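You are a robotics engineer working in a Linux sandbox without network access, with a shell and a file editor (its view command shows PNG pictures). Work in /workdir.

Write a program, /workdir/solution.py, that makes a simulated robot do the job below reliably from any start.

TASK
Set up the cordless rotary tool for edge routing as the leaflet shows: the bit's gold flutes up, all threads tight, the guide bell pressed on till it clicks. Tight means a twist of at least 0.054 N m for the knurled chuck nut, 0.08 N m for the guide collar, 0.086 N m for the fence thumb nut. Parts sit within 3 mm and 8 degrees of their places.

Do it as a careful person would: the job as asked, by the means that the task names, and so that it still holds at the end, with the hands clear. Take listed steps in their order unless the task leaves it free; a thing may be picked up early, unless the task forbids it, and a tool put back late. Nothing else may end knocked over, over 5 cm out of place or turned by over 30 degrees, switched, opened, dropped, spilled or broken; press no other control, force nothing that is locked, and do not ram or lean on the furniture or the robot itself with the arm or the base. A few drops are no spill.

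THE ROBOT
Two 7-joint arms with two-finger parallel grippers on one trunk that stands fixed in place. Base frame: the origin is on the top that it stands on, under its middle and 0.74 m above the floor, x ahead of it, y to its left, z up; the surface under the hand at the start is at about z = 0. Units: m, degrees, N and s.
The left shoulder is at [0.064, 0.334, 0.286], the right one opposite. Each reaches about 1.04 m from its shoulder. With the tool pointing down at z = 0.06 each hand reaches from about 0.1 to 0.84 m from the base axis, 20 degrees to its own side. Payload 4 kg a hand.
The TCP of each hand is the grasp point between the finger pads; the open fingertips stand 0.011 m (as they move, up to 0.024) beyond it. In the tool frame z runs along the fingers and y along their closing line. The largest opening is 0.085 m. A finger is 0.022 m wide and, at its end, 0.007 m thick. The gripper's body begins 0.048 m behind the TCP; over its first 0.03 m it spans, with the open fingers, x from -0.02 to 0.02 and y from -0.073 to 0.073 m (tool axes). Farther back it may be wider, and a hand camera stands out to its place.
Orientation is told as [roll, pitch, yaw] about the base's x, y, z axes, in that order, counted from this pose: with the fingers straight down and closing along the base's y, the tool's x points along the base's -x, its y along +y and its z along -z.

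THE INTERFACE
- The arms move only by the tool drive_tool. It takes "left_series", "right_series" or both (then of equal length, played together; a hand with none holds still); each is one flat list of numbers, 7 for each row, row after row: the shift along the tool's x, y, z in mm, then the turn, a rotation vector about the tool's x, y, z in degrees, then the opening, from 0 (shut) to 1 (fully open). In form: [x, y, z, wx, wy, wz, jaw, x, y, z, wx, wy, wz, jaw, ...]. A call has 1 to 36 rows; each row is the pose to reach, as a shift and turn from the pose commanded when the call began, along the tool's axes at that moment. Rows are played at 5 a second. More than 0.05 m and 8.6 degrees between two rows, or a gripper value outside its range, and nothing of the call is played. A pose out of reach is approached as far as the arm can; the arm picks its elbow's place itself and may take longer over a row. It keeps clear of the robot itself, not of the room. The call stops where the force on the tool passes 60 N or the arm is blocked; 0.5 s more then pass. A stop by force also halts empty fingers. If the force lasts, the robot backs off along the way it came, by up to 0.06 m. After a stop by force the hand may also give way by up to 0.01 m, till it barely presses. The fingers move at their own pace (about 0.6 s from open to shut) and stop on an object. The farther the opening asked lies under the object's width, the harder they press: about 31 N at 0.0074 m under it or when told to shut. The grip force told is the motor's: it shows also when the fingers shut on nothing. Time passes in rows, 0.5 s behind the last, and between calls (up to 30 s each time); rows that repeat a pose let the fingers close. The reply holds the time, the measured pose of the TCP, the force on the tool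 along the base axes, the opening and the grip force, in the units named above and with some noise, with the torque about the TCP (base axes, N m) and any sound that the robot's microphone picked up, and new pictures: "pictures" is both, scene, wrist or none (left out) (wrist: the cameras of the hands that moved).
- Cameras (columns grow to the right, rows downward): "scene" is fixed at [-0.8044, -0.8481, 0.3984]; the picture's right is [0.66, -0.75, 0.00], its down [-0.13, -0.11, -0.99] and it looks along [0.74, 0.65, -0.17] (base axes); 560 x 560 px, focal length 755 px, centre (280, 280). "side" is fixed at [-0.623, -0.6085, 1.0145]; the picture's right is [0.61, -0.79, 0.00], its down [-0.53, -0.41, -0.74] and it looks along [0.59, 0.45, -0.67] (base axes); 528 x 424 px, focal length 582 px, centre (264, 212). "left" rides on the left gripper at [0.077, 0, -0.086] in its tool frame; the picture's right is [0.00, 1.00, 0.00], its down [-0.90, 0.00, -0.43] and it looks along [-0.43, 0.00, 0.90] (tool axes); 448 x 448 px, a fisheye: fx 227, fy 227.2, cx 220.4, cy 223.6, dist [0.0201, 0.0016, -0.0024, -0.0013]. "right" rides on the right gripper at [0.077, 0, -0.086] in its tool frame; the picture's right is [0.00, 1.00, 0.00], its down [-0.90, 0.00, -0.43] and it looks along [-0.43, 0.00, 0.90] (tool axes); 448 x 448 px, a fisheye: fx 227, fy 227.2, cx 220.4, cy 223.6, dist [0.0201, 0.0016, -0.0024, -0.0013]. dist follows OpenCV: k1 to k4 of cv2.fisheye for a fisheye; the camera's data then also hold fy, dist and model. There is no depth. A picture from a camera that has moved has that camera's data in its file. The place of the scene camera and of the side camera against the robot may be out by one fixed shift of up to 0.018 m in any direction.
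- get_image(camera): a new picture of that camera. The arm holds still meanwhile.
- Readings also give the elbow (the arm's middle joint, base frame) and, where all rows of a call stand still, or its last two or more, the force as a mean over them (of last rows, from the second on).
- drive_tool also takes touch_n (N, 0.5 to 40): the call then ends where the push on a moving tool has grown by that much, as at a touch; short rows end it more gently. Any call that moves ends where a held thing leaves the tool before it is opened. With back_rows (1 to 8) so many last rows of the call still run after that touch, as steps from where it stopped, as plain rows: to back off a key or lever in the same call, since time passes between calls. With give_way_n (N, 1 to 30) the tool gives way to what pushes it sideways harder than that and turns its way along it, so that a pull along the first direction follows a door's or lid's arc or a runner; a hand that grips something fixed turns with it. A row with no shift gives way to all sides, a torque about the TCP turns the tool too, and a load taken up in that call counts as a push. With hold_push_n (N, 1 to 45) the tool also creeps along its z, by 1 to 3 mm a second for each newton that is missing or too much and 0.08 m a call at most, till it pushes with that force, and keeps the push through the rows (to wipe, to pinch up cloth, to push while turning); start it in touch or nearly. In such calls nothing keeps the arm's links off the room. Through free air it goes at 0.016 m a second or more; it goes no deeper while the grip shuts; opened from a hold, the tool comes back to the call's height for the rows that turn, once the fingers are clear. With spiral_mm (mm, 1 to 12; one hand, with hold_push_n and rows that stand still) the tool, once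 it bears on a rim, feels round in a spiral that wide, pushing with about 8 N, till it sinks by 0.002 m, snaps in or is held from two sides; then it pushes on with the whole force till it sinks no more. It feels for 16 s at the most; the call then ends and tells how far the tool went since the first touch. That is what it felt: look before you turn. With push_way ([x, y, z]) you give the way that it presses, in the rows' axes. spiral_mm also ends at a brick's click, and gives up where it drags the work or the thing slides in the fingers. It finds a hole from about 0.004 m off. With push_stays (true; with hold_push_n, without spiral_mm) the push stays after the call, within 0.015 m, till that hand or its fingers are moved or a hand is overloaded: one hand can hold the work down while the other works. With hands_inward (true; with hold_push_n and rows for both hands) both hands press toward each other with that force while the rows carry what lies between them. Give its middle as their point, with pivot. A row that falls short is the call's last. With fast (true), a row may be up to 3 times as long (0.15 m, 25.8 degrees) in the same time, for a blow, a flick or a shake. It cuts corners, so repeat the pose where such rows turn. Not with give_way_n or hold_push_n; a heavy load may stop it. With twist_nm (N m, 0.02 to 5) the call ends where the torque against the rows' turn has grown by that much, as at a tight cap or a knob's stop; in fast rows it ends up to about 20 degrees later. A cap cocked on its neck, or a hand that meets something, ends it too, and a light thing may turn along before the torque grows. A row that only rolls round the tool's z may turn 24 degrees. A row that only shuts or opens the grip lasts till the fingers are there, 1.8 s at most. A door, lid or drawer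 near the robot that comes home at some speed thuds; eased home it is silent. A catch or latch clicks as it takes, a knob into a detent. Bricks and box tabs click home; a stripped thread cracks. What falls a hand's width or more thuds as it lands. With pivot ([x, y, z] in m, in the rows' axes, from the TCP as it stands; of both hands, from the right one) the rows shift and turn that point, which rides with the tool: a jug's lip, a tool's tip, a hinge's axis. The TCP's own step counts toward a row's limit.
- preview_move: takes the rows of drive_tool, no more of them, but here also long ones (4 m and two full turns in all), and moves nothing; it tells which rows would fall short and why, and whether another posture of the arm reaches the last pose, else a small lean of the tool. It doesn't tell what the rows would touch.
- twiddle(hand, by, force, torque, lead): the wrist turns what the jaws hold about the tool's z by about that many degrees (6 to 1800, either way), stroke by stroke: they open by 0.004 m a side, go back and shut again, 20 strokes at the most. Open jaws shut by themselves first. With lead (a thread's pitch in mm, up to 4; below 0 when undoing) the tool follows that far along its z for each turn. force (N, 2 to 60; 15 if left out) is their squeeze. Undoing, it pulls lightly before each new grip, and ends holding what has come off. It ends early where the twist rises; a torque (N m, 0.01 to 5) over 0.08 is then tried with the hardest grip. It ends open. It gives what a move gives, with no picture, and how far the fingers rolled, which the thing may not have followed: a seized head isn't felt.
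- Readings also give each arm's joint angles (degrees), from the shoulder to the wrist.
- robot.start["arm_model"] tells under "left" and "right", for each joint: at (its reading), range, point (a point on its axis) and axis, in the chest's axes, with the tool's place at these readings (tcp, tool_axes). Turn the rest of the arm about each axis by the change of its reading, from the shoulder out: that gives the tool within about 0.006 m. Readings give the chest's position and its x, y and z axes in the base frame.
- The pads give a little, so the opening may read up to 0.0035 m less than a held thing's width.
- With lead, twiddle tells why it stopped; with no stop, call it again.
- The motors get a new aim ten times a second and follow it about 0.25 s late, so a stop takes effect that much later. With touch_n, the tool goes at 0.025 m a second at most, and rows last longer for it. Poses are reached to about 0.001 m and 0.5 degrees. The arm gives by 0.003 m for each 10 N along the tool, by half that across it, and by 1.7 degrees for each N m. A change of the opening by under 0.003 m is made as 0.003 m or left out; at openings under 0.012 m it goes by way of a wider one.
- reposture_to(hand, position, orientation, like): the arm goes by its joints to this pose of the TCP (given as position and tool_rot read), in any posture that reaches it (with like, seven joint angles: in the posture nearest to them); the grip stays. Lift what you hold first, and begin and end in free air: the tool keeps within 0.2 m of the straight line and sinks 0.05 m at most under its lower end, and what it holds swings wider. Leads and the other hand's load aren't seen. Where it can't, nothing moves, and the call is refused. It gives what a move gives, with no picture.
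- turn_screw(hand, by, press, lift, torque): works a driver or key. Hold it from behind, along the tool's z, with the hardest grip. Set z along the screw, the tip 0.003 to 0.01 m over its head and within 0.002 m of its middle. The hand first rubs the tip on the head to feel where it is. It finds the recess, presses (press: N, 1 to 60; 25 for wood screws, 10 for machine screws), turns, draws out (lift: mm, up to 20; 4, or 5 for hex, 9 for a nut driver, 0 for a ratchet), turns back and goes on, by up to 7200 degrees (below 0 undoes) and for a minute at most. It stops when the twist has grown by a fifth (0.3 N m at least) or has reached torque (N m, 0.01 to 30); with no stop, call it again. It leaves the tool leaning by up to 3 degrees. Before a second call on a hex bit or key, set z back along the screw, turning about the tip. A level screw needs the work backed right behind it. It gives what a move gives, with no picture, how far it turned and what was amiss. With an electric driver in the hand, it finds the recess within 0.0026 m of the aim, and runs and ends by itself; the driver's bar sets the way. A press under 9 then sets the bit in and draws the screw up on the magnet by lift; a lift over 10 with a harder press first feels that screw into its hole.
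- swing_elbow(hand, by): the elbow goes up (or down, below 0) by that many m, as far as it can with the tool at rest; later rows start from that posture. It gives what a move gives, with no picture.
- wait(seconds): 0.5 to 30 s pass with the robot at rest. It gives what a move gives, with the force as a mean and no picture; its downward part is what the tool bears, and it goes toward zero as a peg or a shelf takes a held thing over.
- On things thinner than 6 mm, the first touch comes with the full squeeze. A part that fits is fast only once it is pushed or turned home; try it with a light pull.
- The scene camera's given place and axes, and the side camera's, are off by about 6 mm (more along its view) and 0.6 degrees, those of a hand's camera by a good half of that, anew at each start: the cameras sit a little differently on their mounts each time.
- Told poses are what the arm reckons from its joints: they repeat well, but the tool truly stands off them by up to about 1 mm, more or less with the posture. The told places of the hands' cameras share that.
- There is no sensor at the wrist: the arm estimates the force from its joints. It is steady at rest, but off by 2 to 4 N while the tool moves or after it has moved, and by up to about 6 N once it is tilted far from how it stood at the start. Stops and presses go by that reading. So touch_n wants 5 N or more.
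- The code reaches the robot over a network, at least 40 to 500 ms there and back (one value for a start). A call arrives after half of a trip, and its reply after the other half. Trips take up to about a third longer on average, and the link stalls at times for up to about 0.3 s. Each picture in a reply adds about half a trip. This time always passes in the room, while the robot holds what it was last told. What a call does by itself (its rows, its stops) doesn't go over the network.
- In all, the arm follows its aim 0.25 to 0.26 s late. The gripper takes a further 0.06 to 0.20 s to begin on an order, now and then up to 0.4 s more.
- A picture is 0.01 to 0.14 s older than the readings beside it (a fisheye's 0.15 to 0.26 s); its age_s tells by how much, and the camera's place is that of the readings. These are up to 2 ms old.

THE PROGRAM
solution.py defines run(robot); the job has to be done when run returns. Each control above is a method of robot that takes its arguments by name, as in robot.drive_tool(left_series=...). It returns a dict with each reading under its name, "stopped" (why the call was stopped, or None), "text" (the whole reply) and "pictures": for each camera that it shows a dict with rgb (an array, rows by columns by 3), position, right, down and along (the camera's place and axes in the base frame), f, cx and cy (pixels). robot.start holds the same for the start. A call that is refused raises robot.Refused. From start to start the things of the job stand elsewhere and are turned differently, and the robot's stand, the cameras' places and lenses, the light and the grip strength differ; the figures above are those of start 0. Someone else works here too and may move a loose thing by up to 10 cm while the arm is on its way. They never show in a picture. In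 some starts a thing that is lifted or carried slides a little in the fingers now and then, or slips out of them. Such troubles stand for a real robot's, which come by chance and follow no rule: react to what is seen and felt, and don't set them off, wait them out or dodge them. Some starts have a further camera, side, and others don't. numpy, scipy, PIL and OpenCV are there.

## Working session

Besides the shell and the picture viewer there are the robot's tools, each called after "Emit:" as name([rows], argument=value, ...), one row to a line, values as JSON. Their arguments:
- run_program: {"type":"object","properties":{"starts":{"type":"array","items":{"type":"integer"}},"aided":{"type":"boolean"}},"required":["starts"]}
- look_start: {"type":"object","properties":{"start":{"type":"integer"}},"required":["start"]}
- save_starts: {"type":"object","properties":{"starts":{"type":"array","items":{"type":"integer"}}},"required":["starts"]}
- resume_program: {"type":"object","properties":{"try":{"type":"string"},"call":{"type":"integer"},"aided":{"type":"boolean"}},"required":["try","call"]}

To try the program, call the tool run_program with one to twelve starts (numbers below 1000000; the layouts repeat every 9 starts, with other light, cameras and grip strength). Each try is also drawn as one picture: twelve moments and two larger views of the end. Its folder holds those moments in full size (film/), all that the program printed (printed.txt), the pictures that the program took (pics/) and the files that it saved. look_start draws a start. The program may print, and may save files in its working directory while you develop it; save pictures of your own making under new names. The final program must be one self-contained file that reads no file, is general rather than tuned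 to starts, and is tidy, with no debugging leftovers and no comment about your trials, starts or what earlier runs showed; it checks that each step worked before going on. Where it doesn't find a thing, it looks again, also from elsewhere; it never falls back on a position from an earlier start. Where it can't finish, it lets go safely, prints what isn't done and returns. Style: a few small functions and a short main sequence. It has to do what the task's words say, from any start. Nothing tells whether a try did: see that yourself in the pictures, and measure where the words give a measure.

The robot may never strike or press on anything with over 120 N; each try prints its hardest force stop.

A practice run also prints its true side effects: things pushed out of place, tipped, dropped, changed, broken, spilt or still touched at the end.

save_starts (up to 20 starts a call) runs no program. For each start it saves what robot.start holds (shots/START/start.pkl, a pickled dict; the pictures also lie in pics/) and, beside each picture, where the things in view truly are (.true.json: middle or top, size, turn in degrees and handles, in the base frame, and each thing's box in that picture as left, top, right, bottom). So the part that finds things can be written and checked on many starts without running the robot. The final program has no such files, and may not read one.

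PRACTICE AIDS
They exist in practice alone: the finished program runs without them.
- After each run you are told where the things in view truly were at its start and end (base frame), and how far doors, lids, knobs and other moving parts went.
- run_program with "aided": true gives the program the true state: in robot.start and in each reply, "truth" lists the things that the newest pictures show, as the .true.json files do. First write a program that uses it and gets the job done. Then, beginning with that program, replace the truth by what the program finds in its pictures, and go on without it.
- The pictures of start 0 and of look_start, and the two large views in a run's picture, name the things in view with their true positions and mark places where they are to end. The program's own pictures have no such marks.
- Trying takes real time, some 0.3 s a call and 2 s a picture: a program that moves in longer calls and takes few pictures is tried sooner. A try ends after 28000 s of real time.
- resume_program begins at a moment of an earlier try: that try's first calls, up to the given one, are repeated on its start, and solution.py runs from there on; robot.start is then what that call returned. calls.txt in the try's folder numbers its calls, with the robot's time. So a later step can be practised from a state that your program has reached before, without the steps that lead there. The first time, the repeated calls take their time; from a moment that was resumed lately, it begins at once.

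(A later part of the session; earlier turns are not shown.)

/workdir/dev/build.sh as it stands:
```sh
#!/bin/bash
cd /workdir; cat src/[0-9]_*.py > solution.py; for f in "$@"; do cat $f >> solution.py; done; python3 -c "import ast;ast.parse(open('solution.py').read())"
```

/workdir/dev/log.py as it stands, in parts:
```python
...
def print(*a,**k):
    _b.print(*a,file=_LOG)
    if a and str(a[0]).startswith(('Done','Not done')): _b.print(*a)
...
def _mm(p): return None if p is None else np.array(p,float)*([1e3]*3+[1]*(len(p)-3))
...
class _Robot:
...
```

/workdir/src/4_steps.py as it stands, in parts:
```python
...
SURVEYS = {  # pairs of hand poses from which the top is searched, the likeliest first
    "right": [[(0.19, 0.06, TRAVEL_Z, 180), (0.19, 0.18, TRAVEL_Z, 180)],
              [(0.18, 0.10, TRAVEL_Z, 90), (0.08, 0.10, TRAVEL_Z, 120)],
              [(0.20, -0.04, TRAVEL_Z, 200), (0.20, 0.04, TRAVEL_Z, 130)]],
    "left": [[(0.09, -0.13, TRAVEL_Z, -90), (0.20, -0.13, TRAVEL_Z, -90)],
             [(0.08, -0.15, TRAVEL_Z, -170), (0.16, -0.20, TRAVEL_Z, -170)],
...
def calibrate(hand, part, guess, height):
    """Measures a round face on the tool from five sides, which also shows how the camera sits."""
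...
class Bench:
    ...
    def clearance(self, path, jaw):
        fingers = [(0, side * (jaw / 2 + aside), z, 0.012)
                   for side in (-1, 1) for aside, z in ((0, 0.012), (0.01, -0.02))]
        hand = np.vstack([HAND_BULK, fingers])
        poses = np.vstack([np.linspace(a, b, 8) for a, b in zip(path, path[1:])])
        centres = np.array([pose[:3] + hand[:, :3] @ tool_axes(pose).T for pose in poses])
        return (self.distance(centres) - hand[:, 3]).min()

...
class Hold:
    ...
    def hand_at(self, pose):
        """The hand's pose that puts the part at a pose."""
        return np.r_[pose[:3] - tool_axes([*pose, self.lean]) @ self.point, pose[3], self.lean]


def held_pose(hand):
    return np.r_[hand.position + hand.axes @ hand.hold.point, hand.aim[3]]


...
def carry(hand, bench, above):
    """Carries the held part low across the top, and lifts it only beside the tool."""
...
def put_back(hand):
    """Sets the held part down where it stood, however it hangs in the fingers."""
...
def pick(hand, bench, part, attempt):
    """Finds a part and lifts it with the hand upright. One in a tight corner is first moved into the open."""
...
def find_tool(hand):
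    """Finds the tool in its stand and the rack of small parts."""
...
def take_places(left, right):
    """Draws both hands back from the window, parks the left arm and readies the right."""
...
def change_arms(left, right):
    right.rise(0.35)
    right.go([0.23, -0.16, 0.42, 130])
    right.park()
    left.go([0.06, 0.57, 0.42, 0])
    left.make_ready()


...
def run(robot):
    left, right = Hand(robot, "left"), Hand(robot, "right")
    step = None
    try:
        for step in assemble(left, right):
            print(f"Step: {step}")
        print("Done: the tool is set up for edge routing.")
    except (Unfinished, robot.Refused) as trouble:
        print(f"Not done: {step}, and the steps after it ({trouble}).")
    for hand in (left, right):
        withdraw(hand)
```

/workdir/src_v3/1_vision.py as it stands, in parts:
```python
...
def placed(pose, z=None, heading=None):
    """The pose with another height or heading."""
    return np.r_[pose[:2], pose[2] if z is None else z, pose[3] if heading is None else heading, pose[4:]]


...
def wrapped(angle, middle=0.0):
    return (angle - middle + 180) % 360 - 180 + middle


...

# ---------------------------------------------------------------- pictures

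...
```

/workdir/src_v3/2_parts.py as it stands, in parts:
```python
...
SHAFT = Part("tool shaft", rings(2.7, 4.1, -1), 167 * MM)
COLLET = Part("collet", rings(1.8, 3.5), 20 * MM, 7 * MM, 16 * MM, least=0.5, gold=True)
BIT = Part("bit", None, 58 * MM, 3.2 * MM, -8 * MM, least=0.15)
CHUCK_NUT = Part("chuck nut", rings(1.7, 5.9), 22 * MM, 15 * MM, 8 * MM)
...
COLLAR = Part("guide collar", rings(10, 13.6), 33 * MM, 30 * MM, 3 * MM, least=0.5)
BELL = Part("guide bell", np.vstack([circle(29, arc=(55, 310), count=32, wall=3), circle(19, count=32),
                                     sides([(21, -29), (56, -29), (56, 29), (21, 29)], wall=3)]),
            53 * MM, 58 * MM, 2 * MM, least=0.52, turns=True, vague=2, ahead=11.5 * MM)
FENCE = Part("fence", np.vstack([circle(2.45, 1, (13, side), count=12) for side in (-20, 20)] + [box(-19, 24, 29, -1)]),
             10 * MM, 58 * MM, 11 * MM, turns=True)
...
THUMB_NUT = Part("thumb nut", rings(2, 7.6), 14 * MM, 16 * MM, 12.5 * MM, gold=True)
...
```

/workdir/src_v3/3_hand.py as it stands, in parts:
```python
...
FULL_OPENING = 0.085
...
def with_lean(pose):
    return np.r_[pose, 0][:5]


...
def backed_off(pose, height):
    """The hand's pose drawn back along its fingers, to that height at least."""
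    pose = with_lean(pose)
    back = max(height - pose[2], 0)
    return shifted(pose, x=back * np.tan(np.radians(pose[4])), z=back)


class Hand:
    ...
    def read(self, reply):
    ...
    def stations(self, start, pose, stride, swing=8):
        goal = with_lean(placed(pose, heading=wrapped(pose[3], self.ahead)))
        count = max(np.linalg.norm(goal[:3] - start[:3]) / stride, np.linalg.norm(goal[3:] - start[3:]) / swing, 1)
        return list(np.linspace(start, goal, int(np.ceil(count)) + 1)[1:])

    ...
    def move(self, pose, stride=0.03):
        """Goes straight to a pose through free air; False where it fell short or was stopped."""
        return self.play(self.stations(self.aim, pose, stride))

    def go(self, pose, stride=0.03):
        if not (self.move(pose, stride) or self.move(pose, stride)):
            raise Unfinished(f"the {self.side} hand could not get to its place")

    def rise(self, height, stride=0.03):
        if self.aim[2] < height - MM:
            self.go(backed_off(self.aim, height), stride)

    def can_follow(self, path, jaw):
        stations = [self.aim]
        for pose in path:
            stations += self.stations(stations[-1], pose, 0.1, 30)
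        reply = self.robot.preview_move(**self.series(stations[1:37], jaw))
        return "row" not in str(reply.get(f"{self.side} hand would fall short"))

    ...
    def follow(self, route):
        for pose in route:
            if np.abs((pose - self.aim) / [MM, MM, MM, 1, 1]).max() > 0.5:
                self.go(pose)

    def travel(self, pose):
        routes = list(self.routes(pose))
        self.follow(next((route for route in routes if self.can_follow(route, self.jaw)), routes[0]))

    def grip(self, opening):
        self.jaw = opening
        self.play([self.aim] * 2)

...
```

```bash
cd /workdir && cat > dev/exp.py <<'E'

def run(robot):
    import traceback
    robot=_Robot(robot)
    left, right = Hand(robot, "left"), Hand(robot, "right")
    rng=np.random.default_rng(int(abs(robot.start['pictures']['left']['f'])*1000))
    def shot(h):
        h.read(robot.wait(seconds=0.5))
        r=robot.get_image(camera=h.side); t=r['truth']; t=t.get('things',t) if isinstance(t,dict) else t
        return r['pictures'][h.side],t
    def tour(h,stations):
        h.travel(stations[0]); out=[shot(h)]
        for s in stations[1:]:
            h.move(s); out.append(shot(h))
        return out
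    def trial(h,bench,part,goal_z):
        h.rise(0.12); h.grip(FULL_OPENING)
        before=tour(h,SURVEYS[h.side][0])
        pick(h,bench,part,0)
        origin=h.hold.origin
        above=h.hold.hand_at(placed(bench.shaft,goal_z,h.facing))
        routes=[]; follow=h.follow
        h.follow=lambda r:routes.append(r)
        carry(h,bench,above); del h.follow
        route=routes[0]; k=rng.choice([0,0,1,2]); f=rng.uniform(0.2,1)*(0.6 if k==2 else 1)
        h.follow(route[:k]); nxt=with_lean(placed(route[k],heading=wrapped(route[k][3],h.ahead))); h.go(h.aim+f*(nxt-h.aim))
        at=held_pose(h)
        h.grip(h.width+0.006); h.hold=None
        h.read(robot.wait(seconds=2))
        h.rise(0.14); h.grip(FULL_OPENING)
        after=tour(h,SURVEYS[h.side][0])
        ts=[t for s in after for t in s[1] if part.name in t['name']]
        old=[t['centre'] for s in before for t in s[1] if part.name in t['name']]
        ts=[t for t in ts if min(np.linalg.norm(np.subtract(t['centre'],o)) for o in old)>0.002]
        close=[]
        _b.print('DROP',part.name,'leg',k,'from',_mm(at),'->',ts and (_mm(ts[0]['centre']),ts[0]['yaw'],ts[0]['tilt']))
        if ts:
            c=np.array(ts[0]['centre'])
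            for z in (0.11,0.2,0.25):
                st=[np.r_[c[:2],z,h.facing+d,0] for d in (-35,35)]
                if bench.clearance([backed_off(st[0],0.29)]+st,0.085)>0.006 and h.can_follow([backed_off(st[0],0.29)]+st,0.085):
                    close=tour(h,st); break
        _pk.dump(dict(part=part.name,at=at,origin=origin,before=before,after=after,close=close,truth=ts and ts[0],mount=h.mount,bench=bench.__dict__),open('drop_%s.pkl'%part.name.split()[-1][:3].replace('nut','nut'+h.side[0]).replace('col',part.name[-6:]),'wb'))
    try:
        take_places(left,right); bench=find_tool(right)
        for part,z in ((COLLET,0.203),(BIT,0.265),(CHUCK_NUT,0.25),(COLLAR,0.26)):
            try: trial(right,bench,part,z)
            except Unfinished as e:
                _b.print('FAIL',part.name,e)
                if right.hold: put_back(right)
        change_arms(left,right)
        calibrate(left,SHAFT,bench.shaft,bench.shaft[2]+0.05)
        for part,z in ((THUMB_NUT,0.255),(FENCE,0.25),(BELL,0.285)):
            try: trial(left,bench,part,z)
            except Unfinished as e:
                _b.print('FAIL',part.name,e)
                if left.hold: put_back(left)
    except Exception: _b.print(traceback.format_exc()[-900:])
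E
dev/build.sh dev/log.py dev/exp.py
```

```text
(no output)
```

Emit:
run_program(starts=[0,1,2,3,4,5,6,7,8], aided=true)

```text
start 0: the program ran to its end; ended at 529 s after 458 calls; force stops 0; side effects: none; picture: runs/031_start0/film.png
truly, at the start (base frame, m): collet middle [0.155, 0.08, 0.023], turned -90.0 degrees; fluted trimming bit middle [0.155, 0.13, 0.041], turned -90.0 degrees; edge fence middle [0.3, -0.306, 0.009], turned -117.0 degrees; knurled chuck nut middle [0.166, 0.168, 0.023], turned -89.0 degrees; guide collar middle [0.065, 0.132, 0.017], turned -57.0 degrees; guide bell middle [0.162, -0.203, 0.036], turned -87.0 degrees; fence thumb nut middle [0.037, -0.115, 0.007], turned -107.0 degrees; fence thumb nut middle [0.08, -0.207, 0.007], turned -65.0 degrees; edge guide leaflet middle [0.311, 0.076, 0.133], turned -97.0 degrees; cordless rotary tool middle [0.125, -0.05, 0.087], turned -90.0 degrees; sander leaflet middle [0.339, -0.65, 0.133], turned -90.0 degrees
truly, at the end (base frame, m): collet middle [0.151, 0.058, 0.022], turned -90.0 degrees; fluted trimming bit middle [0.167, 0.002, 0.007], turned -103.0 degrees; edge fence middle [0.183, -0.156, 0.009], turned -125.0 degrees; knurled chuck nut middle [0.106, 0.082, 0.007], turned 0.0 degrees; guide collar middle [0.074, 0.103, 0.017], turned -66.0 degrees; guide bell middle [0.155, -0.207, 0.026], turned -45.0 degrees; fence thumb nut middle [0.037, -0.115, 0.007], turned -107.0 degrees; fence thumb nut middle [0.08, -0.207, 0.007], turned -65.0 degrees; cordless rotary tool middle [0.125, -0.05, 0.087], turned -90.0 degrees; scrap tray middle [0.115, -0.52, 0.015], turned -90.0 degrees; edge guide leaflet middle [0.312, 0.077, 0.133], turned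 -97.0 degrees; new rubber drum middle [0.145, -0.91, 0.03], turned -90.0 degrees; sander leaflet middle [0.339, -0.65, 0.133], turned -90.0 degrees
DROP collet leg 0 from [150.44  57.91  62.21 202.5 ] -> (array([151.,  58.,  22.]), -90.0, 0)
DROP bit leg 2 from [135.45  13.43 264.8  195.  ] -> (array([167.,   2.,   7.]), -103.0, 102)
DROP chuck nut leg 0 from [151.58  87.9   63.45 120.  ] -> (array([106.,  82.,   7.]), 0.0, 90)
DROP guide collar leg 0 from [ 74.2  103.54  63.51 210.  ] -> (array([ 74., 103.,  17.]), -66.0, 0)
FAIL thumb nut the thumb nut is not where it should be
DROP fence leg 2 from [ 181.05 -132.49  250.39 -116.92] -> (array([ 183., -156.,    9.]), -125.0, 0)
FAIL guide bell the guide bell is nowhere to be seen

start 1: the program ran to its end; ended at 592 s after 504 calls; force stops 0; side effects: none; picture: runs/031_start1/film.png
truly, at the start (base frame, m): collet middle [0.155, 0.08, 0.023], turned -90.0 degrees; fluted trimming bit middle [0.155, 0.13, 0.041], turned -90.0 degrees; edge fence middle [0.268, -0.243, 0.009], turned -59.0 degrees; knurled chuck nut middle [0.163, 0.188, 0.023], turned -95.0 degrees; guide collar middle [0.079, 0.12, 0.017], turned -119.0 degrees; guide bell middle [0.17, -0.224, 0.036], turned -68.0 degrees; fence thumb nut middle [0.081, -0.196, 0.007], turned -103.0 degrees; fence thumb nut middle [0.027, -0.14, 0.007], turned -103.0 degrees; edge guide leaflet middle [0.341, 0.105, 0.133], turned -88.0 degrees; cordless rotary tool middle [0.125, -0.05, 0.087], turned -90.0 degrees; sander leaflet middle [0.339, -0.65, 0.133], turned -90.0 degrees
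truly, at the end (base frame, m): collet middle [0.149, 0.059, 0.022], turned -90.0 degrees; fluted trimming bit middle [0.168, 0.0, 0.007], turned -113.0 degrees; edge fence middle [0.2, -0.154, 0.009], turned -82.0 degrees; knurled chuck nut middle [0.161, 0.193, 0.023], turned -85.0 degrees; guide collar middle [0.083, 0.096, 0.017], turned -119.0 degrees; guide bell middle [0.302, -0.299, 0.027], turned 118.0 degrees; fence thumb nut middle [0.081, -0.196, 0.007], turned -103.0 degrees; fence thumb nut middle [0.045, -0.122, 0.007], turned -123.0 degrees; cordless rotary tool middle [0.125, -0.05, 0.087], turned -90.0 degrees; worn sanding sleeve middle [0.125, -0.74, 0.117], turned -90.0 degrees; edge guide leaflet middle [0.341, 0.105, 0.133], turned -88.0 degrees; new rubber drum middle [0.145, -0.91, 0.03], turned -90.0 degrees; sander leaflet middle [0.339, -0.65, 0.133], turned -90.0 degrees
DROP collet leg 0 from [150.62  61.21  61.84 202.5 ] -> (array([149.,  59.,  22.]), -90.0, 0)
DROP bit leg 2 from [135.28  10.39 265.7  135.  ] -> (array([168.,   0.,   7.]), -113.0, 101)
FAIL chuck nut the chuck nut has slid in the fingers
DROP guide collar leg 0 from [ 86.38  98.19  61.16 210.  ] -> (array([83., 96., 17.]), -119.0, 0)
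DROP thumb nut leg 0 from [  45.05 -122.85   43.94  -90.  ] -> (array([  45., -122.,    7.]), -123.0, 0)
DROP fence leg 2 from [ 184.12 -128.34  251.83  -58.68] -> (array([ 200., -154.,    9.]), -82.0, 0)
DROP guide bell leg 1 from [ 148.64 -178.72  170.26  -46.58] -> (array([ 302., -299.,   27.]), 118.0, 165)

start 2: the program ran to its end; ended at 613 s after 558 calls; force stops 0; side effects: eg thumb1 on the floor; picture: runs/031_start2/film.png
truly, at the start (base frame, m): collet middle [0.155, 0.08, 0.023], turned -90.0 degrees; fluted trimming bit middle [0.155, 0.13, 0.041], turned -90.0 degrees; edge fence middle [0.26, -0.335, 0.009], turned -70.0 degrees; knurled chuck nut middle [0.153, 0.165, 0.023], turned -100.0 degrees; guide collar middle [0.029, 0.106, 0.017], turned -91.0 degrees; guide bell middle [0.272, -0.203, 0.036], turned -94.0 degrees; fence thumb nut middle [0.129, -0.213, 0.007], turned -98.0 degrees; fence thumb nut middle [-0.03, -0.251, 0.007], turned -72.0 degrees; edge guide leaflet middle [0.301, 0.15, 0.133], turned -93.0 degrees; sander leaflet middle [0.339, -0.65, 0.133], turned -90.0 degrees; cordless rotary tool middle [0.125, -0.05, 0.087], turned -90.0 degrees
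truly, at the end (base frame, m): edge fence middle [0.188, -0.181, 0.009], turned -74.0 degrees; knurled chuck nut middle [0.144, 0.092, 0.023], turned -111.0 degrees; guide collar middle [0.049, 0.077, 0.017], turned -98.0 degrees; guide bell middle [-0.005, -0.253, 0.026], turned -117.0 degrees; fence thumb nut middle [0.127, -0.126, 0.007], turned -82.0 degrees; cordless rotary tool middle [0.125, -0.05, 0.087], turned -90.0 degrees; worn sanding sleeve middle [0.125, -0.74, 0.117], turned -90.0 degrees; edge guide leaflet middle [0.301, 0.15, 0.133], turned -93.0 degrees; new rubber drum middle [0.145, -0.91, 0.03], turned -90.0 degrees; sander leaflet middle [0.339, -0.65, 0.133], turned -90.0 degrees
DROP collet leg 0 from [149.91  58.72  62.77 202.5 ] -> (array([106.,  66.,   3.]), -94.0, 90)
DROP bit leg 2 from [135.54  13.65 265.2  195.  ] -> (array([127.,  54.,   2.]), 16.0, 90)
DROP chuck nut leg 0 from [144.11  92.54  62.38 180.  ] -> (array([144.,  92.,  23.]), -111.0, 0)
DROP guide collar leg 0 from [ 43.5   81.53  63.73 105.  ] -> (array([49., 77., 17.]), -98.0, 0)
DROP thumb nut leg 2 from [ 127.41 -125.81  255.2    15.  ] -> (array([ 127., -126.,    7.]), -82.0, 0)
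DROP fence leg 1 from [ 187.47 -181.03  128.29  -70.39] -> (array([ 188., -181.,    9.]), -74.0, 0)
DROP guide bell leg 1 from [ 249.61 -131.82  249.06 -151.57] -> (array([  -5., -253.,   26.]), -117.0, 78)

start 3: the program ran to its end; ended at 606 s after 487 calls; force stops 0; side effects: none; picture: runs/031_start3/film.png
truly, at the start (base frame, m): collet middle [0.155, 0.08, 0.023], turned -90.0 degrees; fluted trimming bit middle [0.155, 0.13, 0.041], turned -90.0 degrees; edge fence middle [0.266, -0.3, 0.009], turned -76.0 degrees; knurled chuck nut middle [0.161, 0.157, 0.023], turned -94.0 degrees; guide collar middle [0.064, 0.118, 0.017], turned -86.0 degrees; guide bell middle [0.132, -0.179, 0.036], turned -94.0 degrees; fence thumb nut middle [0.058, -0.206, 0.007], turned -110.0 degrees; fence thumb nut middle [-0.011, -0.187, 0.007], turned -78.0 degrees; edge guide leaflet middle [0.295, 0.155, 0.133], turned -91.0 degrees; sander leaflet middle [0.339, -0.65, 0.133], turned -90.0 degrees; cordless rotary tool middle [0.125, -0.05, 0.087], turned -90.0 degrees; worn sanding sleeve middle [0.125, -0.74, 0.117], turned -90.0 degrees; scrap tray middle [0.115, -0.52, 0.015], turned -90.0 degrees
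truly, at the end (base frame, m): collet middle [0.15, 0.059, 0.022], turned -90.0 degrees; fluted trimming bit middle [0.171, 0.027, 0.002], turned 54.0 degrees; edge fence middle [0.179, -0.144, 0.005], turned 131.0 degrees; knurled chuck nut middle [0.15, 0.093, 0.023], turned -98.0 degrees; guide collar middle [0.068, 0.078, 0.017], turned -80.0 degrees; guide bell middle [0.117, -0.203, 0.026], turned -60.0 degrees; fence thumb nut middle [0.058, -0.206, 0.007], turned -110.0 degrees; fence thumb nut middle [0.074, -0.088, 0.007], turned 9.0 degrees; worn sanding sleeve middle [0.125, -0.74, 0.117], turned -90.0 degrees; cordless rotary tool middle [0.125, -0.05, 0.087], turned -90.0 degrees; scrap tray middle [0.115, -0.52, 0.015], turned -90.0 degrees; new rubber drum middle [0.145, -0.91, 0.03], turned -90.0 degrees; sander leaflet middle [0.339, -0.65, 0.133], turned -90.0 degrees
DROP collet leg 0 from [149.44  58.87  62.6  202.5 ] -> (array([150.,  59.,  22.]), -90.0, 0)
DROP bit leg 2 from [136.24  18.68 266.2  180.  ] -> (array([171.,  27.,   2.]), 54.0, 90)
DROP chuck nut leg 0 from [149.03  92.68  62.74 180.  ] -> (array([150.,  93.,  23.]), -98.0, 0)
DROP guide collar leg 0 from [ 75.52  86.58  63.78 120.  ] -> (array([68., 78., 17.]), -80.0, 0)
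DROP thumb nut leg 2 from [  72.63 -101.78  256.18 -105.  ] -> (array([ 74., -88.,   7.]), 9.0, 90)
DROP fence leg 1 from [ 193.92 -174.86  129.78  -75.95] -> (array([ 179., -144.,    5.]), 131.0, 171)
FAIL guide bell the guide bell is nowhere to be seen

start 4: the program did not end by itself; ended at 457 s after 418 calls; force stops 0; side effects: none; picture: runs/031_start4/film.png
truly, at the start (base frame, m): collet middle [0.155, 0.13, 0.023], turned -90.0 degrees; fluted trimming bit middle [0.155, 0.18, 0.041], turned -90.0 degrees; edge fence middle [0.256, -0.209, 0.009], turned -95.0 degrees; knurled chuck nut middle [0.141, 0.235, 0.023], turned -90.0 degrees; guide collar middle [0.034, 0.123, 0.017], turned -96.0 degrees; guide bell middle [0.15, -0.155, 0.036], turned -111.0 degrees; fence thumb nut middle [0.008, -0.13, 0.007], turned -104.0 degrees; fence thumb nut middle [0.014, -0.088, 0.007], turned -81.0 degrees; edge guide leaflet middle [0.333, 0.119, 0.133], turned -91.0 degrees; cordless rotary tool middle [0.125, 0.0, 0.087], turned -90.0 degrees; sander leaflet middle [0.339, -0.6, 0.133], turned -90.0 degrees
truly, at the end (base frame, m): collet middle [0.15, 0.108, 0.022], turned -89.0 degrees; fluted trimming bit middle [0.168, 0.056, 0.007], turned -103.0 degrees; edge fence middle [0.256, -0.209, 0.009], turned -95.0 degrees; knurled chuck nut middle [0.082, 0.085, 0.007], turned 126.0 degrees; guide collar middle [0.051, 0.099, 0.017], turned -104.0 degrees; guide bell middle [0.15, -0.155, 0.036], turned -111.0 degrees; fence thumb nut middle [0.076, -0.053, 0.007], turned -73.0 degrees; fence thumb nut middle [0.014, -0.088, 0.007], turned -81.0 degrees; cordless rotary tool middle [0.125, 0.0, 0.087], turned -90.0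 degrees; worn sanding sleeve middle [0.125, -0.69, 0.117], turned -90.0 degrees; edge guide leaflet middle [0.333, 0.119, 0.133], turned -91.0 degrees; new rubber drum middle [0.145, -0.86, 0.03], turned -90.0 degrees; scrap tray middle [0.115, -0.47, 0.015], turned -90.0 degrees
DROP collet leg 0 from [148.88 107.38  62.48 202.5 ] -> []
DROP bit leg 2 from [134.17  62.98 264.8  195.  ] -> (array([168.,  56.,   7.]), -103.0, 101)
DROP chuck nut leg 0 from [ 94.61 128.41  52.71 225.  ] -> (array([82., 85.,  7.]), 126.0, 90)
DROP guide collar leg 0 from [ 50.07  99.13  63.29 135.  ] -> (array([51., 99., 17.]), -104.0, 0)
DROP thumb nut leg 2 from [ 77.47 -53.09 255.98 -75.  ] -> (array([ 76., -53.,   7.]), -73.0, 0)

start 5: the program ran to its end; ended at 581 s after 486 calls; force stops 0; side effects: none; picture: runs/031_start5/film.png
truly, at the start (base frame, m): collet middle [0.155, 0.08, 0.023], turned -90.0 degrees; fluted trimming bit middle [0.155, 0.13, 0.041], turned -90.0 degrees; edge fence middle [0.228, -0.331, 0.009], turned -72.0 degrees; knurled chuck nut middle [0.165, 0.177, 0.023], turned -88.0 degrees; guide collar middle [0.087, 0.149, 0.017], turned -114.0 degrees; guide bell middle [0.211, -0.179, 0.036], turned -99.0 degrees; fence thumb nut middle [0.012, -0.135, 0.007], turned -110.0 degrees; fence thumb nut middle [0.05, -0.111, 0.007], turned -95.0 degrees; edge guide leaflet middle [0.307, 0.139, 0.133], turned -85.0 degrees; cordless rotary tool middle [0.125, -0.05, 0.087], turned -90.0 degrees; sander leaflet middle [0.339, -0.65, 0.133], turned -90.0 degrees; scrap tray middle [0.115, -0.52, 0.015], turned -90.0 degrees
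truly, at the end (base frame, m): collet middle [0.149, 0.06, 0.022], turned -90.0 degrees; fluted trimming bit middle [0.157, 0.028, 0.002], turned -124.0 degrees; edge fence middle [0.154, -0.166, 0.005], turned 126.0 degrees; knurled chuck nut middle [0.169, 0.108, 0.019], turned -156.0 degrees; guide collar middle [0.099, 0.089, 0.017], turned -116.0 degrees; guide bell middle [0.223, -0.16, 0.026], turned -114.0 degrees; fence thumb nut middle [0.069, -0.092, 0.007], turned -117.0 degrees; fence thumb nut middle [0.05, -0.111, 0.007], turned -95.0 degrees; worn sanding sleeve middle [0.125, -0.74, 0.117], turned -90.0 degrees; cordless rotary tool middle [0.125, -0.05, 0.087], turned -90.0 degrees; scrap tray middle [0.115, -0.52, 0.015], turned -90.0 degrees; new rubber drum middle [0.145, -0.91, 0.03], turned -90.0 degrees; sander leaflet middle [0.339, -0.65, 0.133], turned -90.0 degrees
DROP collet leg 0 from [150.6   58.6   63.57 202.5 ] -> []
DROP bit leg 2 from [136.38  18.16 265.6  180.  ] -> (array([157.,  28.,   2.]), -124.0, 90)
DROP chuck nut leg 0 from [151.39  99.85  62.76 180.  ] -> (array([169., 108.,  19.]), -156.0, 90)
DROP guide collar leg 0 from [ 99.36  86.92  62.7  180.  ] -> (array([99., 89., 17.]), -116.0, 0)
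DROP thumb nut leg 2 from [ 69.6  -91.98 255.17 -90.  ] -> (array([ 69., -92.,   7.]), -117.0, 0)
DROP fence leg 1 from [ 176.32 -191.23  130.26  -72.38] -> (array([ 154., -166.,    5.]), 126.0, 171)
FAIL guide bell the guide bell is nowhere to be seen

start 6: the program did not end by itself; ended at 490 s after 398 calls; force stops 0; side effects: none; picture: runs/031_start6/film.png
truly, at the start (base frame, m): collet middle [0.155, 0.08, 0.023], turned -90.0 degrees; fluted trimming bit middle [0.155, 0.13, 0.041], turned -90.0 degrees; edge fence middle [0.16, -0.338, 0.009], turned -104.0 degrees; knurled chuck nut middle [0.164, 0.19, 0.023], turned -85.0 degrees; guide collar middle [0.01, 0.093, 0.017], turned -102.0 degrees; guide bell middle [0.227, -0.228, 0.036], turned -114.0 degrees; fence thumb nut middle [0.088, -0.151, 0.007], turned -123.0 degrees; fence thumb nut middle [-0.045, -0.201, 0.007], turned -107.0 degrees; edge guide leaflet middle [0.311, 0.096, 0.133], turned -86.0 degrees; sander leaflet middle [0.339, -0.65, 0.133], turned -90.0 degrees; scrap tray middle [0.115, -0.52, 0.015], turned -90.0 degrees; cordless rotary tool middle [0.125, -0.05, 0.087], turned -90.0 degrees
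truly, at the end (base frame, m): collet middle [0.15, 0.059, 0.022], turned -91.0 degrees; fluted trimming bit middle [0.159, 0.031, 0.002], turned 64.0 degrees; edge fence middle [0.16, -0.338, 0.009], turned -104.0 degrees; knurled chuck nut middle [0.143, 0.106, 0.019], turned -47.0 degrees; guide collar middle [0.021, 0.081, 0.017], turned -106.0 degrees; guide bell middle [0.227, -0.228, 0.036], turned -114.0 degrees; fence thumb nut middle [0.088, -0.151, 0.007], turned -123.0 degrees; fence thumb nut middle [0.07, -0.1, 0.007], turned -116.0 degrees; cordless rotary tool middle [0.125, -0.05, 0.087], turned -90.0 degrees; worn sanding sleeve middle [0.125, -0.74, 0.117], turned -90.0 degrees; edge guide leaflet middle [0.311, 0.096, 0.133], turned -86.0 degrees; new rubber drum middle [0.145, -0.91, 0.03], turned -90.0 degrees; sander leaflet middle [0.339, -0.65, 0.133], turned -90.0 degrees
DROP collet leg 0 from [150.6   58.56  61.34 202.5 ] -> []
DROP bit leg 2 from [136.51  13.83 263.7  180.  ] -> (array([159.,  31.,   2.]), 64.0, 90)
DROP chuck nut leg 0 from [150.84 102.08  62.11 180.  ] -> (array([143., 106.,  19.]), -47.0, 90)
DROP guide collar leg 0 from [20.9  79.38 61.55 90.  ] -> (array([21., 81., 17.]), -106.0, 0)
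DROP thumb nut leg 2 from [  70.99  -99.1   257.09 -150.  ] -> (array([  70., -100.,    7.]), -116.0, 0)

start 7: the program ran to its end; ended at 137 s after 102 calls; force stops 0; side effects: none; picture: runs/031_start7/film.png
truly, at the start (base frame, m): collet middle [0.155, 0.08, 0.023], turned -90.0 degrees; fluted trimming bit middle [0.155, 0.13, 0.041], turned -90.0 degrees; edge fence middle [0.29, -0.298, 0.009], turned -112.0 degrees; knurled chuck nut middle [0.164, 0.167, 0.023], turned -89.0 degrees; guide collar middle [0.091, 0.151, 0.017], turned -86.0 degrees; guide bell middle [0.173, -0.202, 0.036], turned -92.0 degrees; fence thumb nut middle [0.058, -0.183, 0.007], turned -91.0 degrees; fence thumb nut middle [0.024, -0.252, 0.007], turned -70.0 degrees; edge guide leaflet middle [0.313, 0.086, 0.133], turned -82.0 degrees; cordless rotary tool middle [0.125, -0.05, 0.087], turned -90.0 degrees; sander leaflet middle [0.339, -0.65, 0.133], turned -90.0 degrees; scrap tray middle [0.115, -0.52, 0.015], turned -90.0 degrees
truly, at the end (base frame, m): collet middle [0.126, 0.058, 0.003], turned -1.0 degrees; fluted trimming bit middle [0.155, 0.13, 0.041], turned -90.0 degrees; edge fence middle [0.29, -0.298, 0.009], turned -112.0 degrees; knurled chuck nut middle [0.164, 0.167, 0.023], turned -89.0 degrees; guide collar middle [0.091, 0.151, 0.017], turned -86.0 degrees; guide bell middle [0.173, -0.202, 0.036], turned -92.0 degrees; fence thumb nut middle [0.058, -0.183, 0.007], turned -91.0 degrees; fence thumb nut middle [0.024, -0.252, 0.007], turned -70.0 degrees; edge guide leaflet middle [0.313, 0.086, 0.133], turned -82.0 degrees; cordless rotary tool middle [0.125, -0.05, 0.087], turned -90.0 degrees; blue t-shirt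 middle [0.064, 0.567, 0.032], its own corners (two of the hem, then the upper outer ends) [[0.059, 0.646, 0.001], [0.068, 0.574, 0.001], [-0.034, 0.517, 0.001], [0.141, 0.622, 0.001]], the middle of its top edge [0.042, 0.483, 0.005], 20% lying open
Traceback (most recent call last):
  File "solution.py", line 1099, in run
    try: trial(right,bench,part,z)
         ~~~~~^^^^^^^^^^^^^^^^^^^^
  File "solution.py", line 1086, in trial
    ts=[t for t in ts if min(np.linalg.norm(np.subtract(t['centre'],o)) for o in old)>0.002]
                         ~~~^^^^^^^^^^^^^^^^^^^^^^^^^^^^^^^^^^^^^^^^^^^^^^^^^^^^^^^^^
ValueError: min() iterable argument is empty

start 8: the program ran to its end; ended at 506 s after 451 calls; force stops 0; side effects: none; picture: runs/031_start8/film.png
truly, at the start (base frame, m): collet middle [0.155, 0.08, 0.023], turned -90.0 degrees; fluted trimming bit middle [0.155, 0.13, 0.041], turned -90.0 degrees; edge fence middle [0.28, -0.203, 0.009], turned -76.0 degrees; knurled chuck nut middle [0.148, 0.156, 0.023], turned -91.0 degrees; guide collar middle [0.055, 0.103, 0.017], turned -70.0 degrees; guide bell middle [0.178, -0.221, 0.036], turned -92.0 degrees; fence thumb nut middle [0.093, -0.186, 0.007], turned -108.0 degrees; fence thumb nut middle [-0.025, -0.122, 0.007], turned -112.0 degrees; edge guide leaflet middle [0.303, 0.159, 0.133], turned -96.0 degrees; cordless rotary tool middle [0.125, -0.05, 0.087], turned -90.0 degrees
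truly, at the end (base frame, m): collet middle [0.163, 0.052, 0.015], turned -93.0 degrees; fluted trimming bit middle [0.136, 0.025, 0.006], turned -152.0 degrees; edge fence middle [0.318, -0.243, 0.009], turned -81.0 degrees; knurled chuck nut middle [0.148, 0.156, 0.023], turned -91.0 degrees; guide collar middle [0.066, 0.078, 0.017], turned -68.0 degrees; guide bell middle [0.141, -0.438, 0.026], turned -131.0 degrees; fence thumb nut middle [0.093, -0.186, 0.007], turned -108.0 degrees; fence thumb nut middle [0.017, -0.102, 0.007], turned -114.0 degrees; cordless rotary tool middle [0.125, -0.05, 0.087], turned -90.0 degrees; worn sanding sleeve middle [0.125, -0.74, 0.117], turned -90.0 degrees; edge guide leaflet middle [0.303, 0.159, 0.133], turned -96.0 degrees; new rubber drum middle [0.145, -0.91, 0.03], turned -90.0 degrees; sander leaflet middle [0.339, -0.65, 0.133], turned -90.0 degrees
DROP collet leg 0 from [149.53  59.04  62.74 202.5 ] -> (array([163.,  52.,  15.]), -93.0, 90)
DROP bit leg 2 from [135.93  18.09 264.6  165.  ] -> (array([136.,  25.,   6.]), -152.0, 82)
FAIL chuck nut something is in the way beside the chuck nut
DROP guide collar leg 0 from [ 66.71  77.78  63.84 105.  ] -> (array([66., 78., 17.]), -68.0, 0)
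DROP thumb nut leg 0 from [  17.35 -102.91   44.18  -90.  ] -> (array([  17., -102.,    7.]), -114.0, 0)
FAIL fence the fence has been moved
DROP guide bell leg 2 from [ 155.27 -137.19  286.82  -92.45] -> (array([ 141., -438.,   26.]), -131.0, 78)
```

```bash
cd /workdir; for s in 4 6; do echo == $s; tail -5 runs/031_start$s/printed.txt | cut -c1-300; tail -4 runs/031_start$s/log.txt | cut -c1-250; tail -3 runs/031_start$s/calls.txt | cut -c1-200; ls runs/031_start$s; done; grep -n -B14 "SHORT" runs/031_start0/log.txt | tail -30 | cut -c1-200
```

```text
== 4
DROP collet leg 0 from [148.88 107.38  62.48 202.5 ] -> []
DROP bit leg 2 from [134.17  62.98 264.8  195.  ] -> (array([168.,  56.,   7.]), -103.0, 101)
DROP chuck nut leg 0 from [ 94.61 128.41  52.71 225.  ] -> (array([82., 85.,  7.]), 126.0, 90)
DROP guide collar leg 0 from [ 50.07  99.13  63.29 135.  ] -> (array([51., 99., 17.]), -104.0, 0)
DROP thumb nut leg 2 from [ 77.47 -53.09 255.98 -75.  ] -> (array([ 76., -53.,   7.]), -73.0, 0)
    spot #387 thumb nut 1 [   8.64 -129.46   44.08  -75.  ] 0.67
  shows #387 thumb nut True [   8.37 -129.19   44.08  -75.  ] [0.0151, 0.0848]
    ! #392 t=433 l [ 76.3 -53.4 269.8] [0.4, 1.2, 0.3] w 0.0208 heard: thud
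    TRUE moved fence thumb nut [ 76. -53.   7.] yaw -73.0 tilt 0
416 456.0 s drive_tool
417 457.1 s wait
418 457.1 s get_image
calls.txt
drop_bit.pkl
drop_collar.pkl
drop_collet.pkl
drop_nutl.pkl
drop_nutr.pkl
film
film.png
log.txt
pics
printed.txt
solution.py
== 6
DROP collet leg 0 from [150.6   58.56  61.34 202.5 ] -> []
DROP bit leg 2 from [136.51  13.83 263.7  180.  ] -> (array([159.,  31.,   2.]), 64.0, 90)
DROP chuck nut leg 0 from [150.84 102.08  62.11 180.  ] -> (array([143., 106.,  19.]), -47.0, 90)
DROP guide collar leg 0 from [20.9  79.38 61.55 90.  ] -> (array([21., 81., 17.]), -106.0, 0)
DROP thumb nut leg 2 from [  70.99  -99.1   257.09 -150.  ] -> (array([  70., -100.,    7.]), -116.0, 0)
    spot #357 thumb nut 1 [ -45.41 -199.51   43.39 -150.  ] 0.98
  shows #357 thumb nut True [ -45.11 -200.1    43.39 -150.  ] [0.0161, 0.0851]
    ! #362 t=454 l [ 70.8 -99.2 272.4] [1.5, 1.4, -1.6] w 0.0216 heard: thud
    TRUE moved fence thumb nut [  70. -100.    7.] yaw -116.0 tilt 0
396 488.5 s drive_tool
397 489.6 s wait
398 489.8 s get_image
calls.txt
drop_bit.pkl
drop_collar.pkl
drop_collet.pkl
drop_nutl.pkl
drop_nutr.pkl
film
film.png
log.txt
pics
printed.txt
solution.py
```

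```bash
cd /workdir && grep -n -A8 "plan thumb" runs/031_start0/log.txt | cut -c1-220 | head -20; echo; grep -n -A22 "plan chuck" runs/031_start1/log.txt | cut -c1-220; echo;  grep -n -A14 "plan chuck" runs/031_start8/log.txt | cut -c1-220
```

```text
70:  plan thumb nut [  36.96 -115.22   26.5  -120.      0.  ] [-155.0, -85.0]
71-    spot #360 thumb nut 1 [  29.03 -120.77   14.    -90.  ] 0.35
72-    spot #360 thumb nut 1 [  36.56 -114.82   14.    -90.  ] 0.78
73-    spot #378 fence 2 [ 299.58 -306.62   10.   -117.  ] 0.97
74-    cannot follow [ 299.58 -306.62   21.   -117.      0.  ] z [np.float64(0.29), np.float64(0.29), np.float64(0.09), np.float64(0.09)] row 4 (row 4: joint 4 at its end (1 is at the shoulder); short by 0.016 m and 5.0 
75-  plan fence [ 299.58 -306.62   21.   -117.      0.  ] [-152.0, -82.0]
76-    spot #389 fence 1 [ 299.58 -306.62   10.   -118.  ] 0.98
77-    spot #389 fence 1 [ 299.58 -306.62   10.   -118.  ] 0.97
78-  tri fence [ 299.61 -306.19    9.99 -116.92] guess [ 299.58 -306.62   10.   -117.  ] mount [-1.   -0.96 -0.62] [-0.13 -0.47 -0.03] each [ 299.79 -306.1     9.59 -116.9 ] [ 299.56 -305.96    9.56 -116.91]

38:  plan chuck nut [164.07 189.56  42.   105.     0.  ] [70.0, 140.0]
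39-    spot #207 chuck nut 1 [163.71 189.92  34.   180.  ] 0.87
40-    spot #207 chuck nut 1 [164.07 189.56  34.   180.  ] 0.99
41-  tri chuck nut [163.86 190.    34.   180.  ] guess [164.07 189.56  34.   180.  ] mount [-0.89 -0.59  1.48] [-0.1   0.09 -0.03] each [163.76 190.16  34.   180.  ] [163.86 189.8   34.   180.  ]
42-    spot #212 chuck nut 1 [164.18 189.68  34.   180.  ] 0.96
43-  shows #212 chuck nut True [163.86 190.    34.   180.  ] [0.0853, 0.0256]
44-  settle #216 [163.86 190.    42.   105.     0.  ] miss [0.04 0.1  1.9 ] q [73 47 -9 88  9 46 19]
45-  shut 0.0149
46-    TRUE in hand knurled chuck nut [ 2.75 -1.58 21.91] tilt 1 yaw -188.0 w 0.0149
47-    spot #220 chuck nut 1 [162.64 193.12  63.46 105.  ] 0.76
48-  shows #220 chuck nut False [163.45 189.08  63.46 105.  ] [0.0853, 0.0149]
49-  settle #223 [163.69 190.65  74.44 105.     0.  ] miss [-0.09 -0.05  1.66] q [ 72  44 -10  86   9  50  20]
50-    ! #225 t=267 r [163.7 190.7  47. ] [0.4, -0.2, 1.4] w 0.0149 stopped in row 3 (right hand): touch
51-    ! #226 t=269 r [163.7 190.7  47. ] [0.4, 0.3, 1.5] w 0.0149 stopped in row 5 (right hand): touch
52-  lower [163.7 190.7  47. ] [0.4, 0.3, 1.5] top [163.85 190.08  36.56 105.  ]
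53-    TRUE moved knurled chuck nut [161. 193.  23.] yaw -85.0 tilt 0
54-    spot #245 guide collar 2 [ 81.12 121.31  33.   180.  ] 0.82
55-  plan guide collar [ 81.12 121.31  36.   210.     0.  ] [150.0, 210.0]
56-    spot #254 guide collar 1 [ 79.69 122.02  33.   180.  ] 0.87
57-    spot #254 guide collar 1 [ 79.7  123.09  33.   180.  ] 0.86
58-  tri guide collar [ 80.3  122.54  32.96 180.  ] guess [ 81.12 121.31  33.   180.  ] mount [-0.89 -0.59  1.47] [-0.1   0.09 -0.03] each [ 80.26 122.56  33.   180.  ] [ 80.29 122.52  33.   180.  ]
59-    spot #259 guide collar 1 [ 79.99 122.85  32.96 180.  ] 0.84
60-  shows #259 guide collar True [ 80.3  122.54  32.96 180.  ] [0.0853, 0.0396]

38:  plan chuck nut [147.51 156.11  42.   180.     0.  ] [145.0, 215.0]
39-    spot #204 chuck nut 1 [147.51 156.11  34.   180.  ] 0.98
40-    spot #204 chuck nut 1 [147.85 155.42  34.   180.  ] 0.97
41-  tri chuck nut [147.98 155.77  33.26 180.  ] guess [147.51 156.11  34.   180.  ] mount [0.32 1.2  4.76] [-0.17 -0.12  0.04] each [147.5  156.13  34.   180.  ] [147.59 155.38  34.   180.  ]
42-    spot #209 chuck nut 1 [147.98 156.07  33.26 180.  ] 0.98
43-  shows #209 chuck nut True [147.98 155.77  33.26 180.  ] [0.0852, 0.0249]
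44-    ! #210 t=235 r [147.7 156.   45.2] [-3.1, -0.7, 1.4] w 0.0249 stopped in row 10 (right hand): touch
45-    spot #228 guide collar 2 [ 55.   103.81  33.   180.  ] 0.84
46-  plan guide collar [ 55.   103.81  36.   105.     0.  ] [70.0, 140.0]
47-    spot #237 guide collar 1 [ 54.65 103.46  33.   180.  ] 0.81
48-    spot #237 guide collar 1 [ 54.65 103.11  33.   180.  ] 0.90
49-  tri guide collar [ 54.9  103.4   32.84 180.  ] guess [ 55.   103.81  33.   180.  ] mount [0.33 1.21 4.75] [-0.18 -0.12  0.05] each [ 54.96 103.5   33.   180.  ] [ 54.8  103.47  33.   180.  ]
50-    spot #242 guide collar 1 [ 54.9  103.4   32.84 180.  ] 0.89
51-  shows #242 guide collar True [ 54.9  103.4   32.84 180.  ] [0.0852, 0.0399]
52-  settle #249 [ 54.9  103.4   35.84 105.     0.  ] miss [-0.1   0.1  -0.44] q [ 79  41 -17 108  20  34  -4]
```

```bash
cd /workdir && free -g | head -2; nproc; cat /sys/fs/cgroup/memory.max 2>/dev/null; cat /sys/fs/cgroup/memory.events 2>/dev/null; ls runs/031_start0/pics | grep left | grep png | head -14 | tr '\n' ' '; cat dev/view.py
```

```text
               total        used        free      shared  buff/cache   available
Mem:               3           0           3           0           0           3
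2
000_left.png 362_left.png 365_left.png 369_left.png 372_left.png 375_left.png 381_left.png 384_left.png 389_left.png 392_left.png 399_left.png 402_left.png 409_left.png 412_left.png import sys,pickle,numpy as np,cv2
def load(f):
    if f.endswith('.pkl'): return pickle.load(open(f,'rb'))['pic']['rgb'][:,:,::-1].copy()
    return cv2.imread(f)
def bright(im,g=0.6):
    return (255*(im/255.)**g).astype(np.uint8)
if __name__=='__main__':
    out=sys.argv[1]; cols=int(sys.argv[2]); sc=float(sys.argv[3]); crop=eval(sys.argv[4]); flip=int(sys.argv[5])
    ims=[]
    for f in sys.argv[6:]:
        im=bright(load(f))
        if crop: im=im[crop[1]:crop[3],crop[0]:crop[2]]
        im=cv2.resize(im,None,fx=sc,fy=sc,interpolation=cv2.INTER_CUBIC)
        if flip: im=im[::-1,::-1].copy()
        cv2.putText(im,f.split('/')[-1][:-4],(4,14),0,0.5,(0,0,255),1)
        ims.append(im)
    while len(ims)%cols: ims.append(ims[0]*0)
    cv2.imwrite(out,np.vstack([np.hstack(ims[i:i+cols]) for i in range(0,len(ims),cols)]))
```

```bash
cd /workdir && python3 dev/view.py dev/a.png 2 1.3 None 0 runs/031_start0/pics/372_left.png runs/031_start0/pics/375_left.png
```

```text
(no output)
```

View /workdir/dev/a.png

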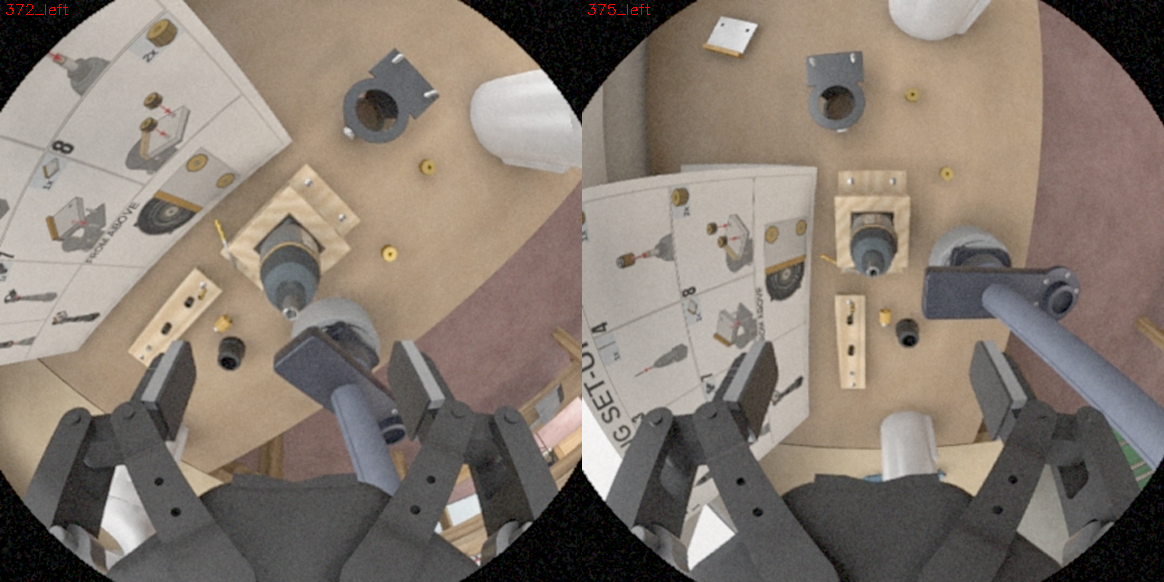

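```bash
cd /workdir && python3 dev/view.py dev/a.png 2 1.2 None 0 runs/031_start0/pics/399_left.png runs/031_start0/pics/402_left.png
```

```text
(no output)
```

View /workdir/dev/a.png

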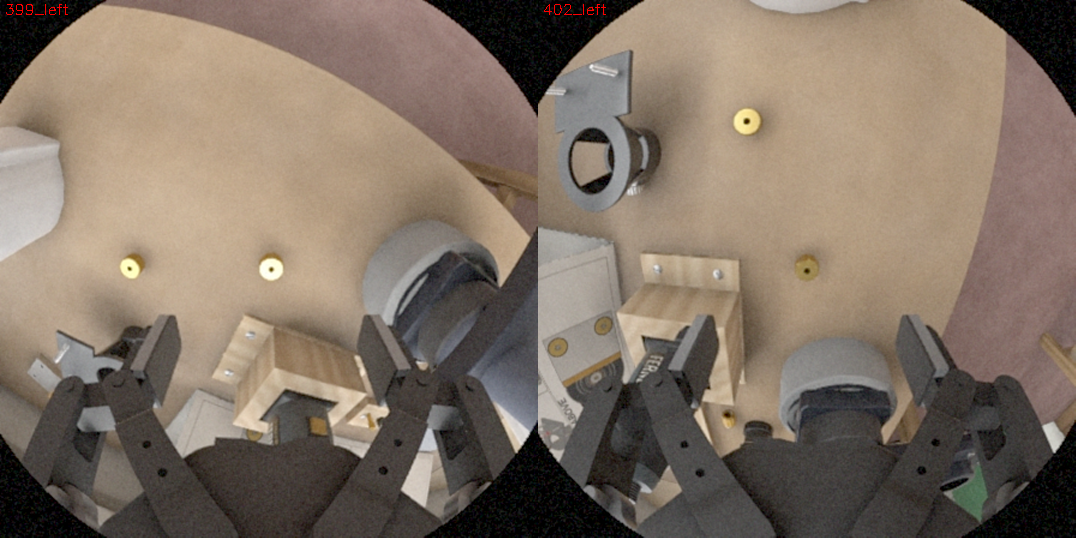

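```bash
cd /workdir && for d in runs/017_start* runs/023_start* runs/028_start*; do f=$d/log.txt; [ -f $f ] || f=$d/printed.txt; x=$(grep -hE "Trying|Not done|thud" $f | sed -E 's/Trying again: the //; s/ +! #([0-9]+) t=[0-9]+ (.) \[([^]]*)\].*thud.*/THUD@\3/; s/, and the steps after it//' | uniq | head -5 | cut -c1-70 | tr '\n' '|' | tr -s ' '); echo "${d#runs/}: $x"; done
```

```text
017_start18: 
017_start19: fingers missed the fence.|
017_start20: THUD@129.2 -32. 288. |collet slipped out of the fingers.|collet is nowhere to be seen.|Not done: collet (the collet could not be put in its place).|
017_start21: guide bell slipped out of the fingers.|guide bell is nowhere to be seen.|guide bell is not where it should be.|guide bell will not go in.|guide bell is not where it should be.|
017_start22: Not done: second thumb nut (the thumb nut does not sit in its place).|
017_start23: 
017_start24: bit will not go in.|Not done: bit (the bit will not go in).|
017_start25: fingers missed the guide collar.|THUD@ 36.6 -149.6 290.5|THUD@104.1 -95.5 290.3|thumb nut slipped out of the fingers.|thumb nut is nowhere to be seen.|
017_start26: 
023_start20: 
023_start21: 
023_start25: 
023_start27: 
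023_start28: 
023_start29: 
023_start30: 
023_start32: 
023_start33: 
023_start34: 
023_start35: 
023_start36: 
028_start20: fence is not where it should be.|thumb nut has slid in the fingers.|
028_start21: thumb nut has been moved.|
028_start22: collet will not go in.|
028_start24: guide bell has slid in the fingers.|THUD@ 223.8 -225.4 86.2|guide bell is nowhere to be seen.|Not done: guide bell (the guide bell could not be put in its place).|
028_start25: 
028_start35: thumb nut is not where it should be.|Not done: second thumb nut (the thumb nut does not sit in its place).|
028_start37: guide bell has slid in the fingers.|guide bell is nowhere to be seen.|Not done: guide bell (the guide bell could not be put in its place).|
028_start38: 
028_start39: 
028_start40: THUD@133.3 51.7 289.5|bit slipped out of the fingers.|bit is not where it should be.|right hand could not get to its place.|Not done: bit (the bit could not be put in its place).|
028_start41: guide collar is not where it should be.|
028_start42: 
```

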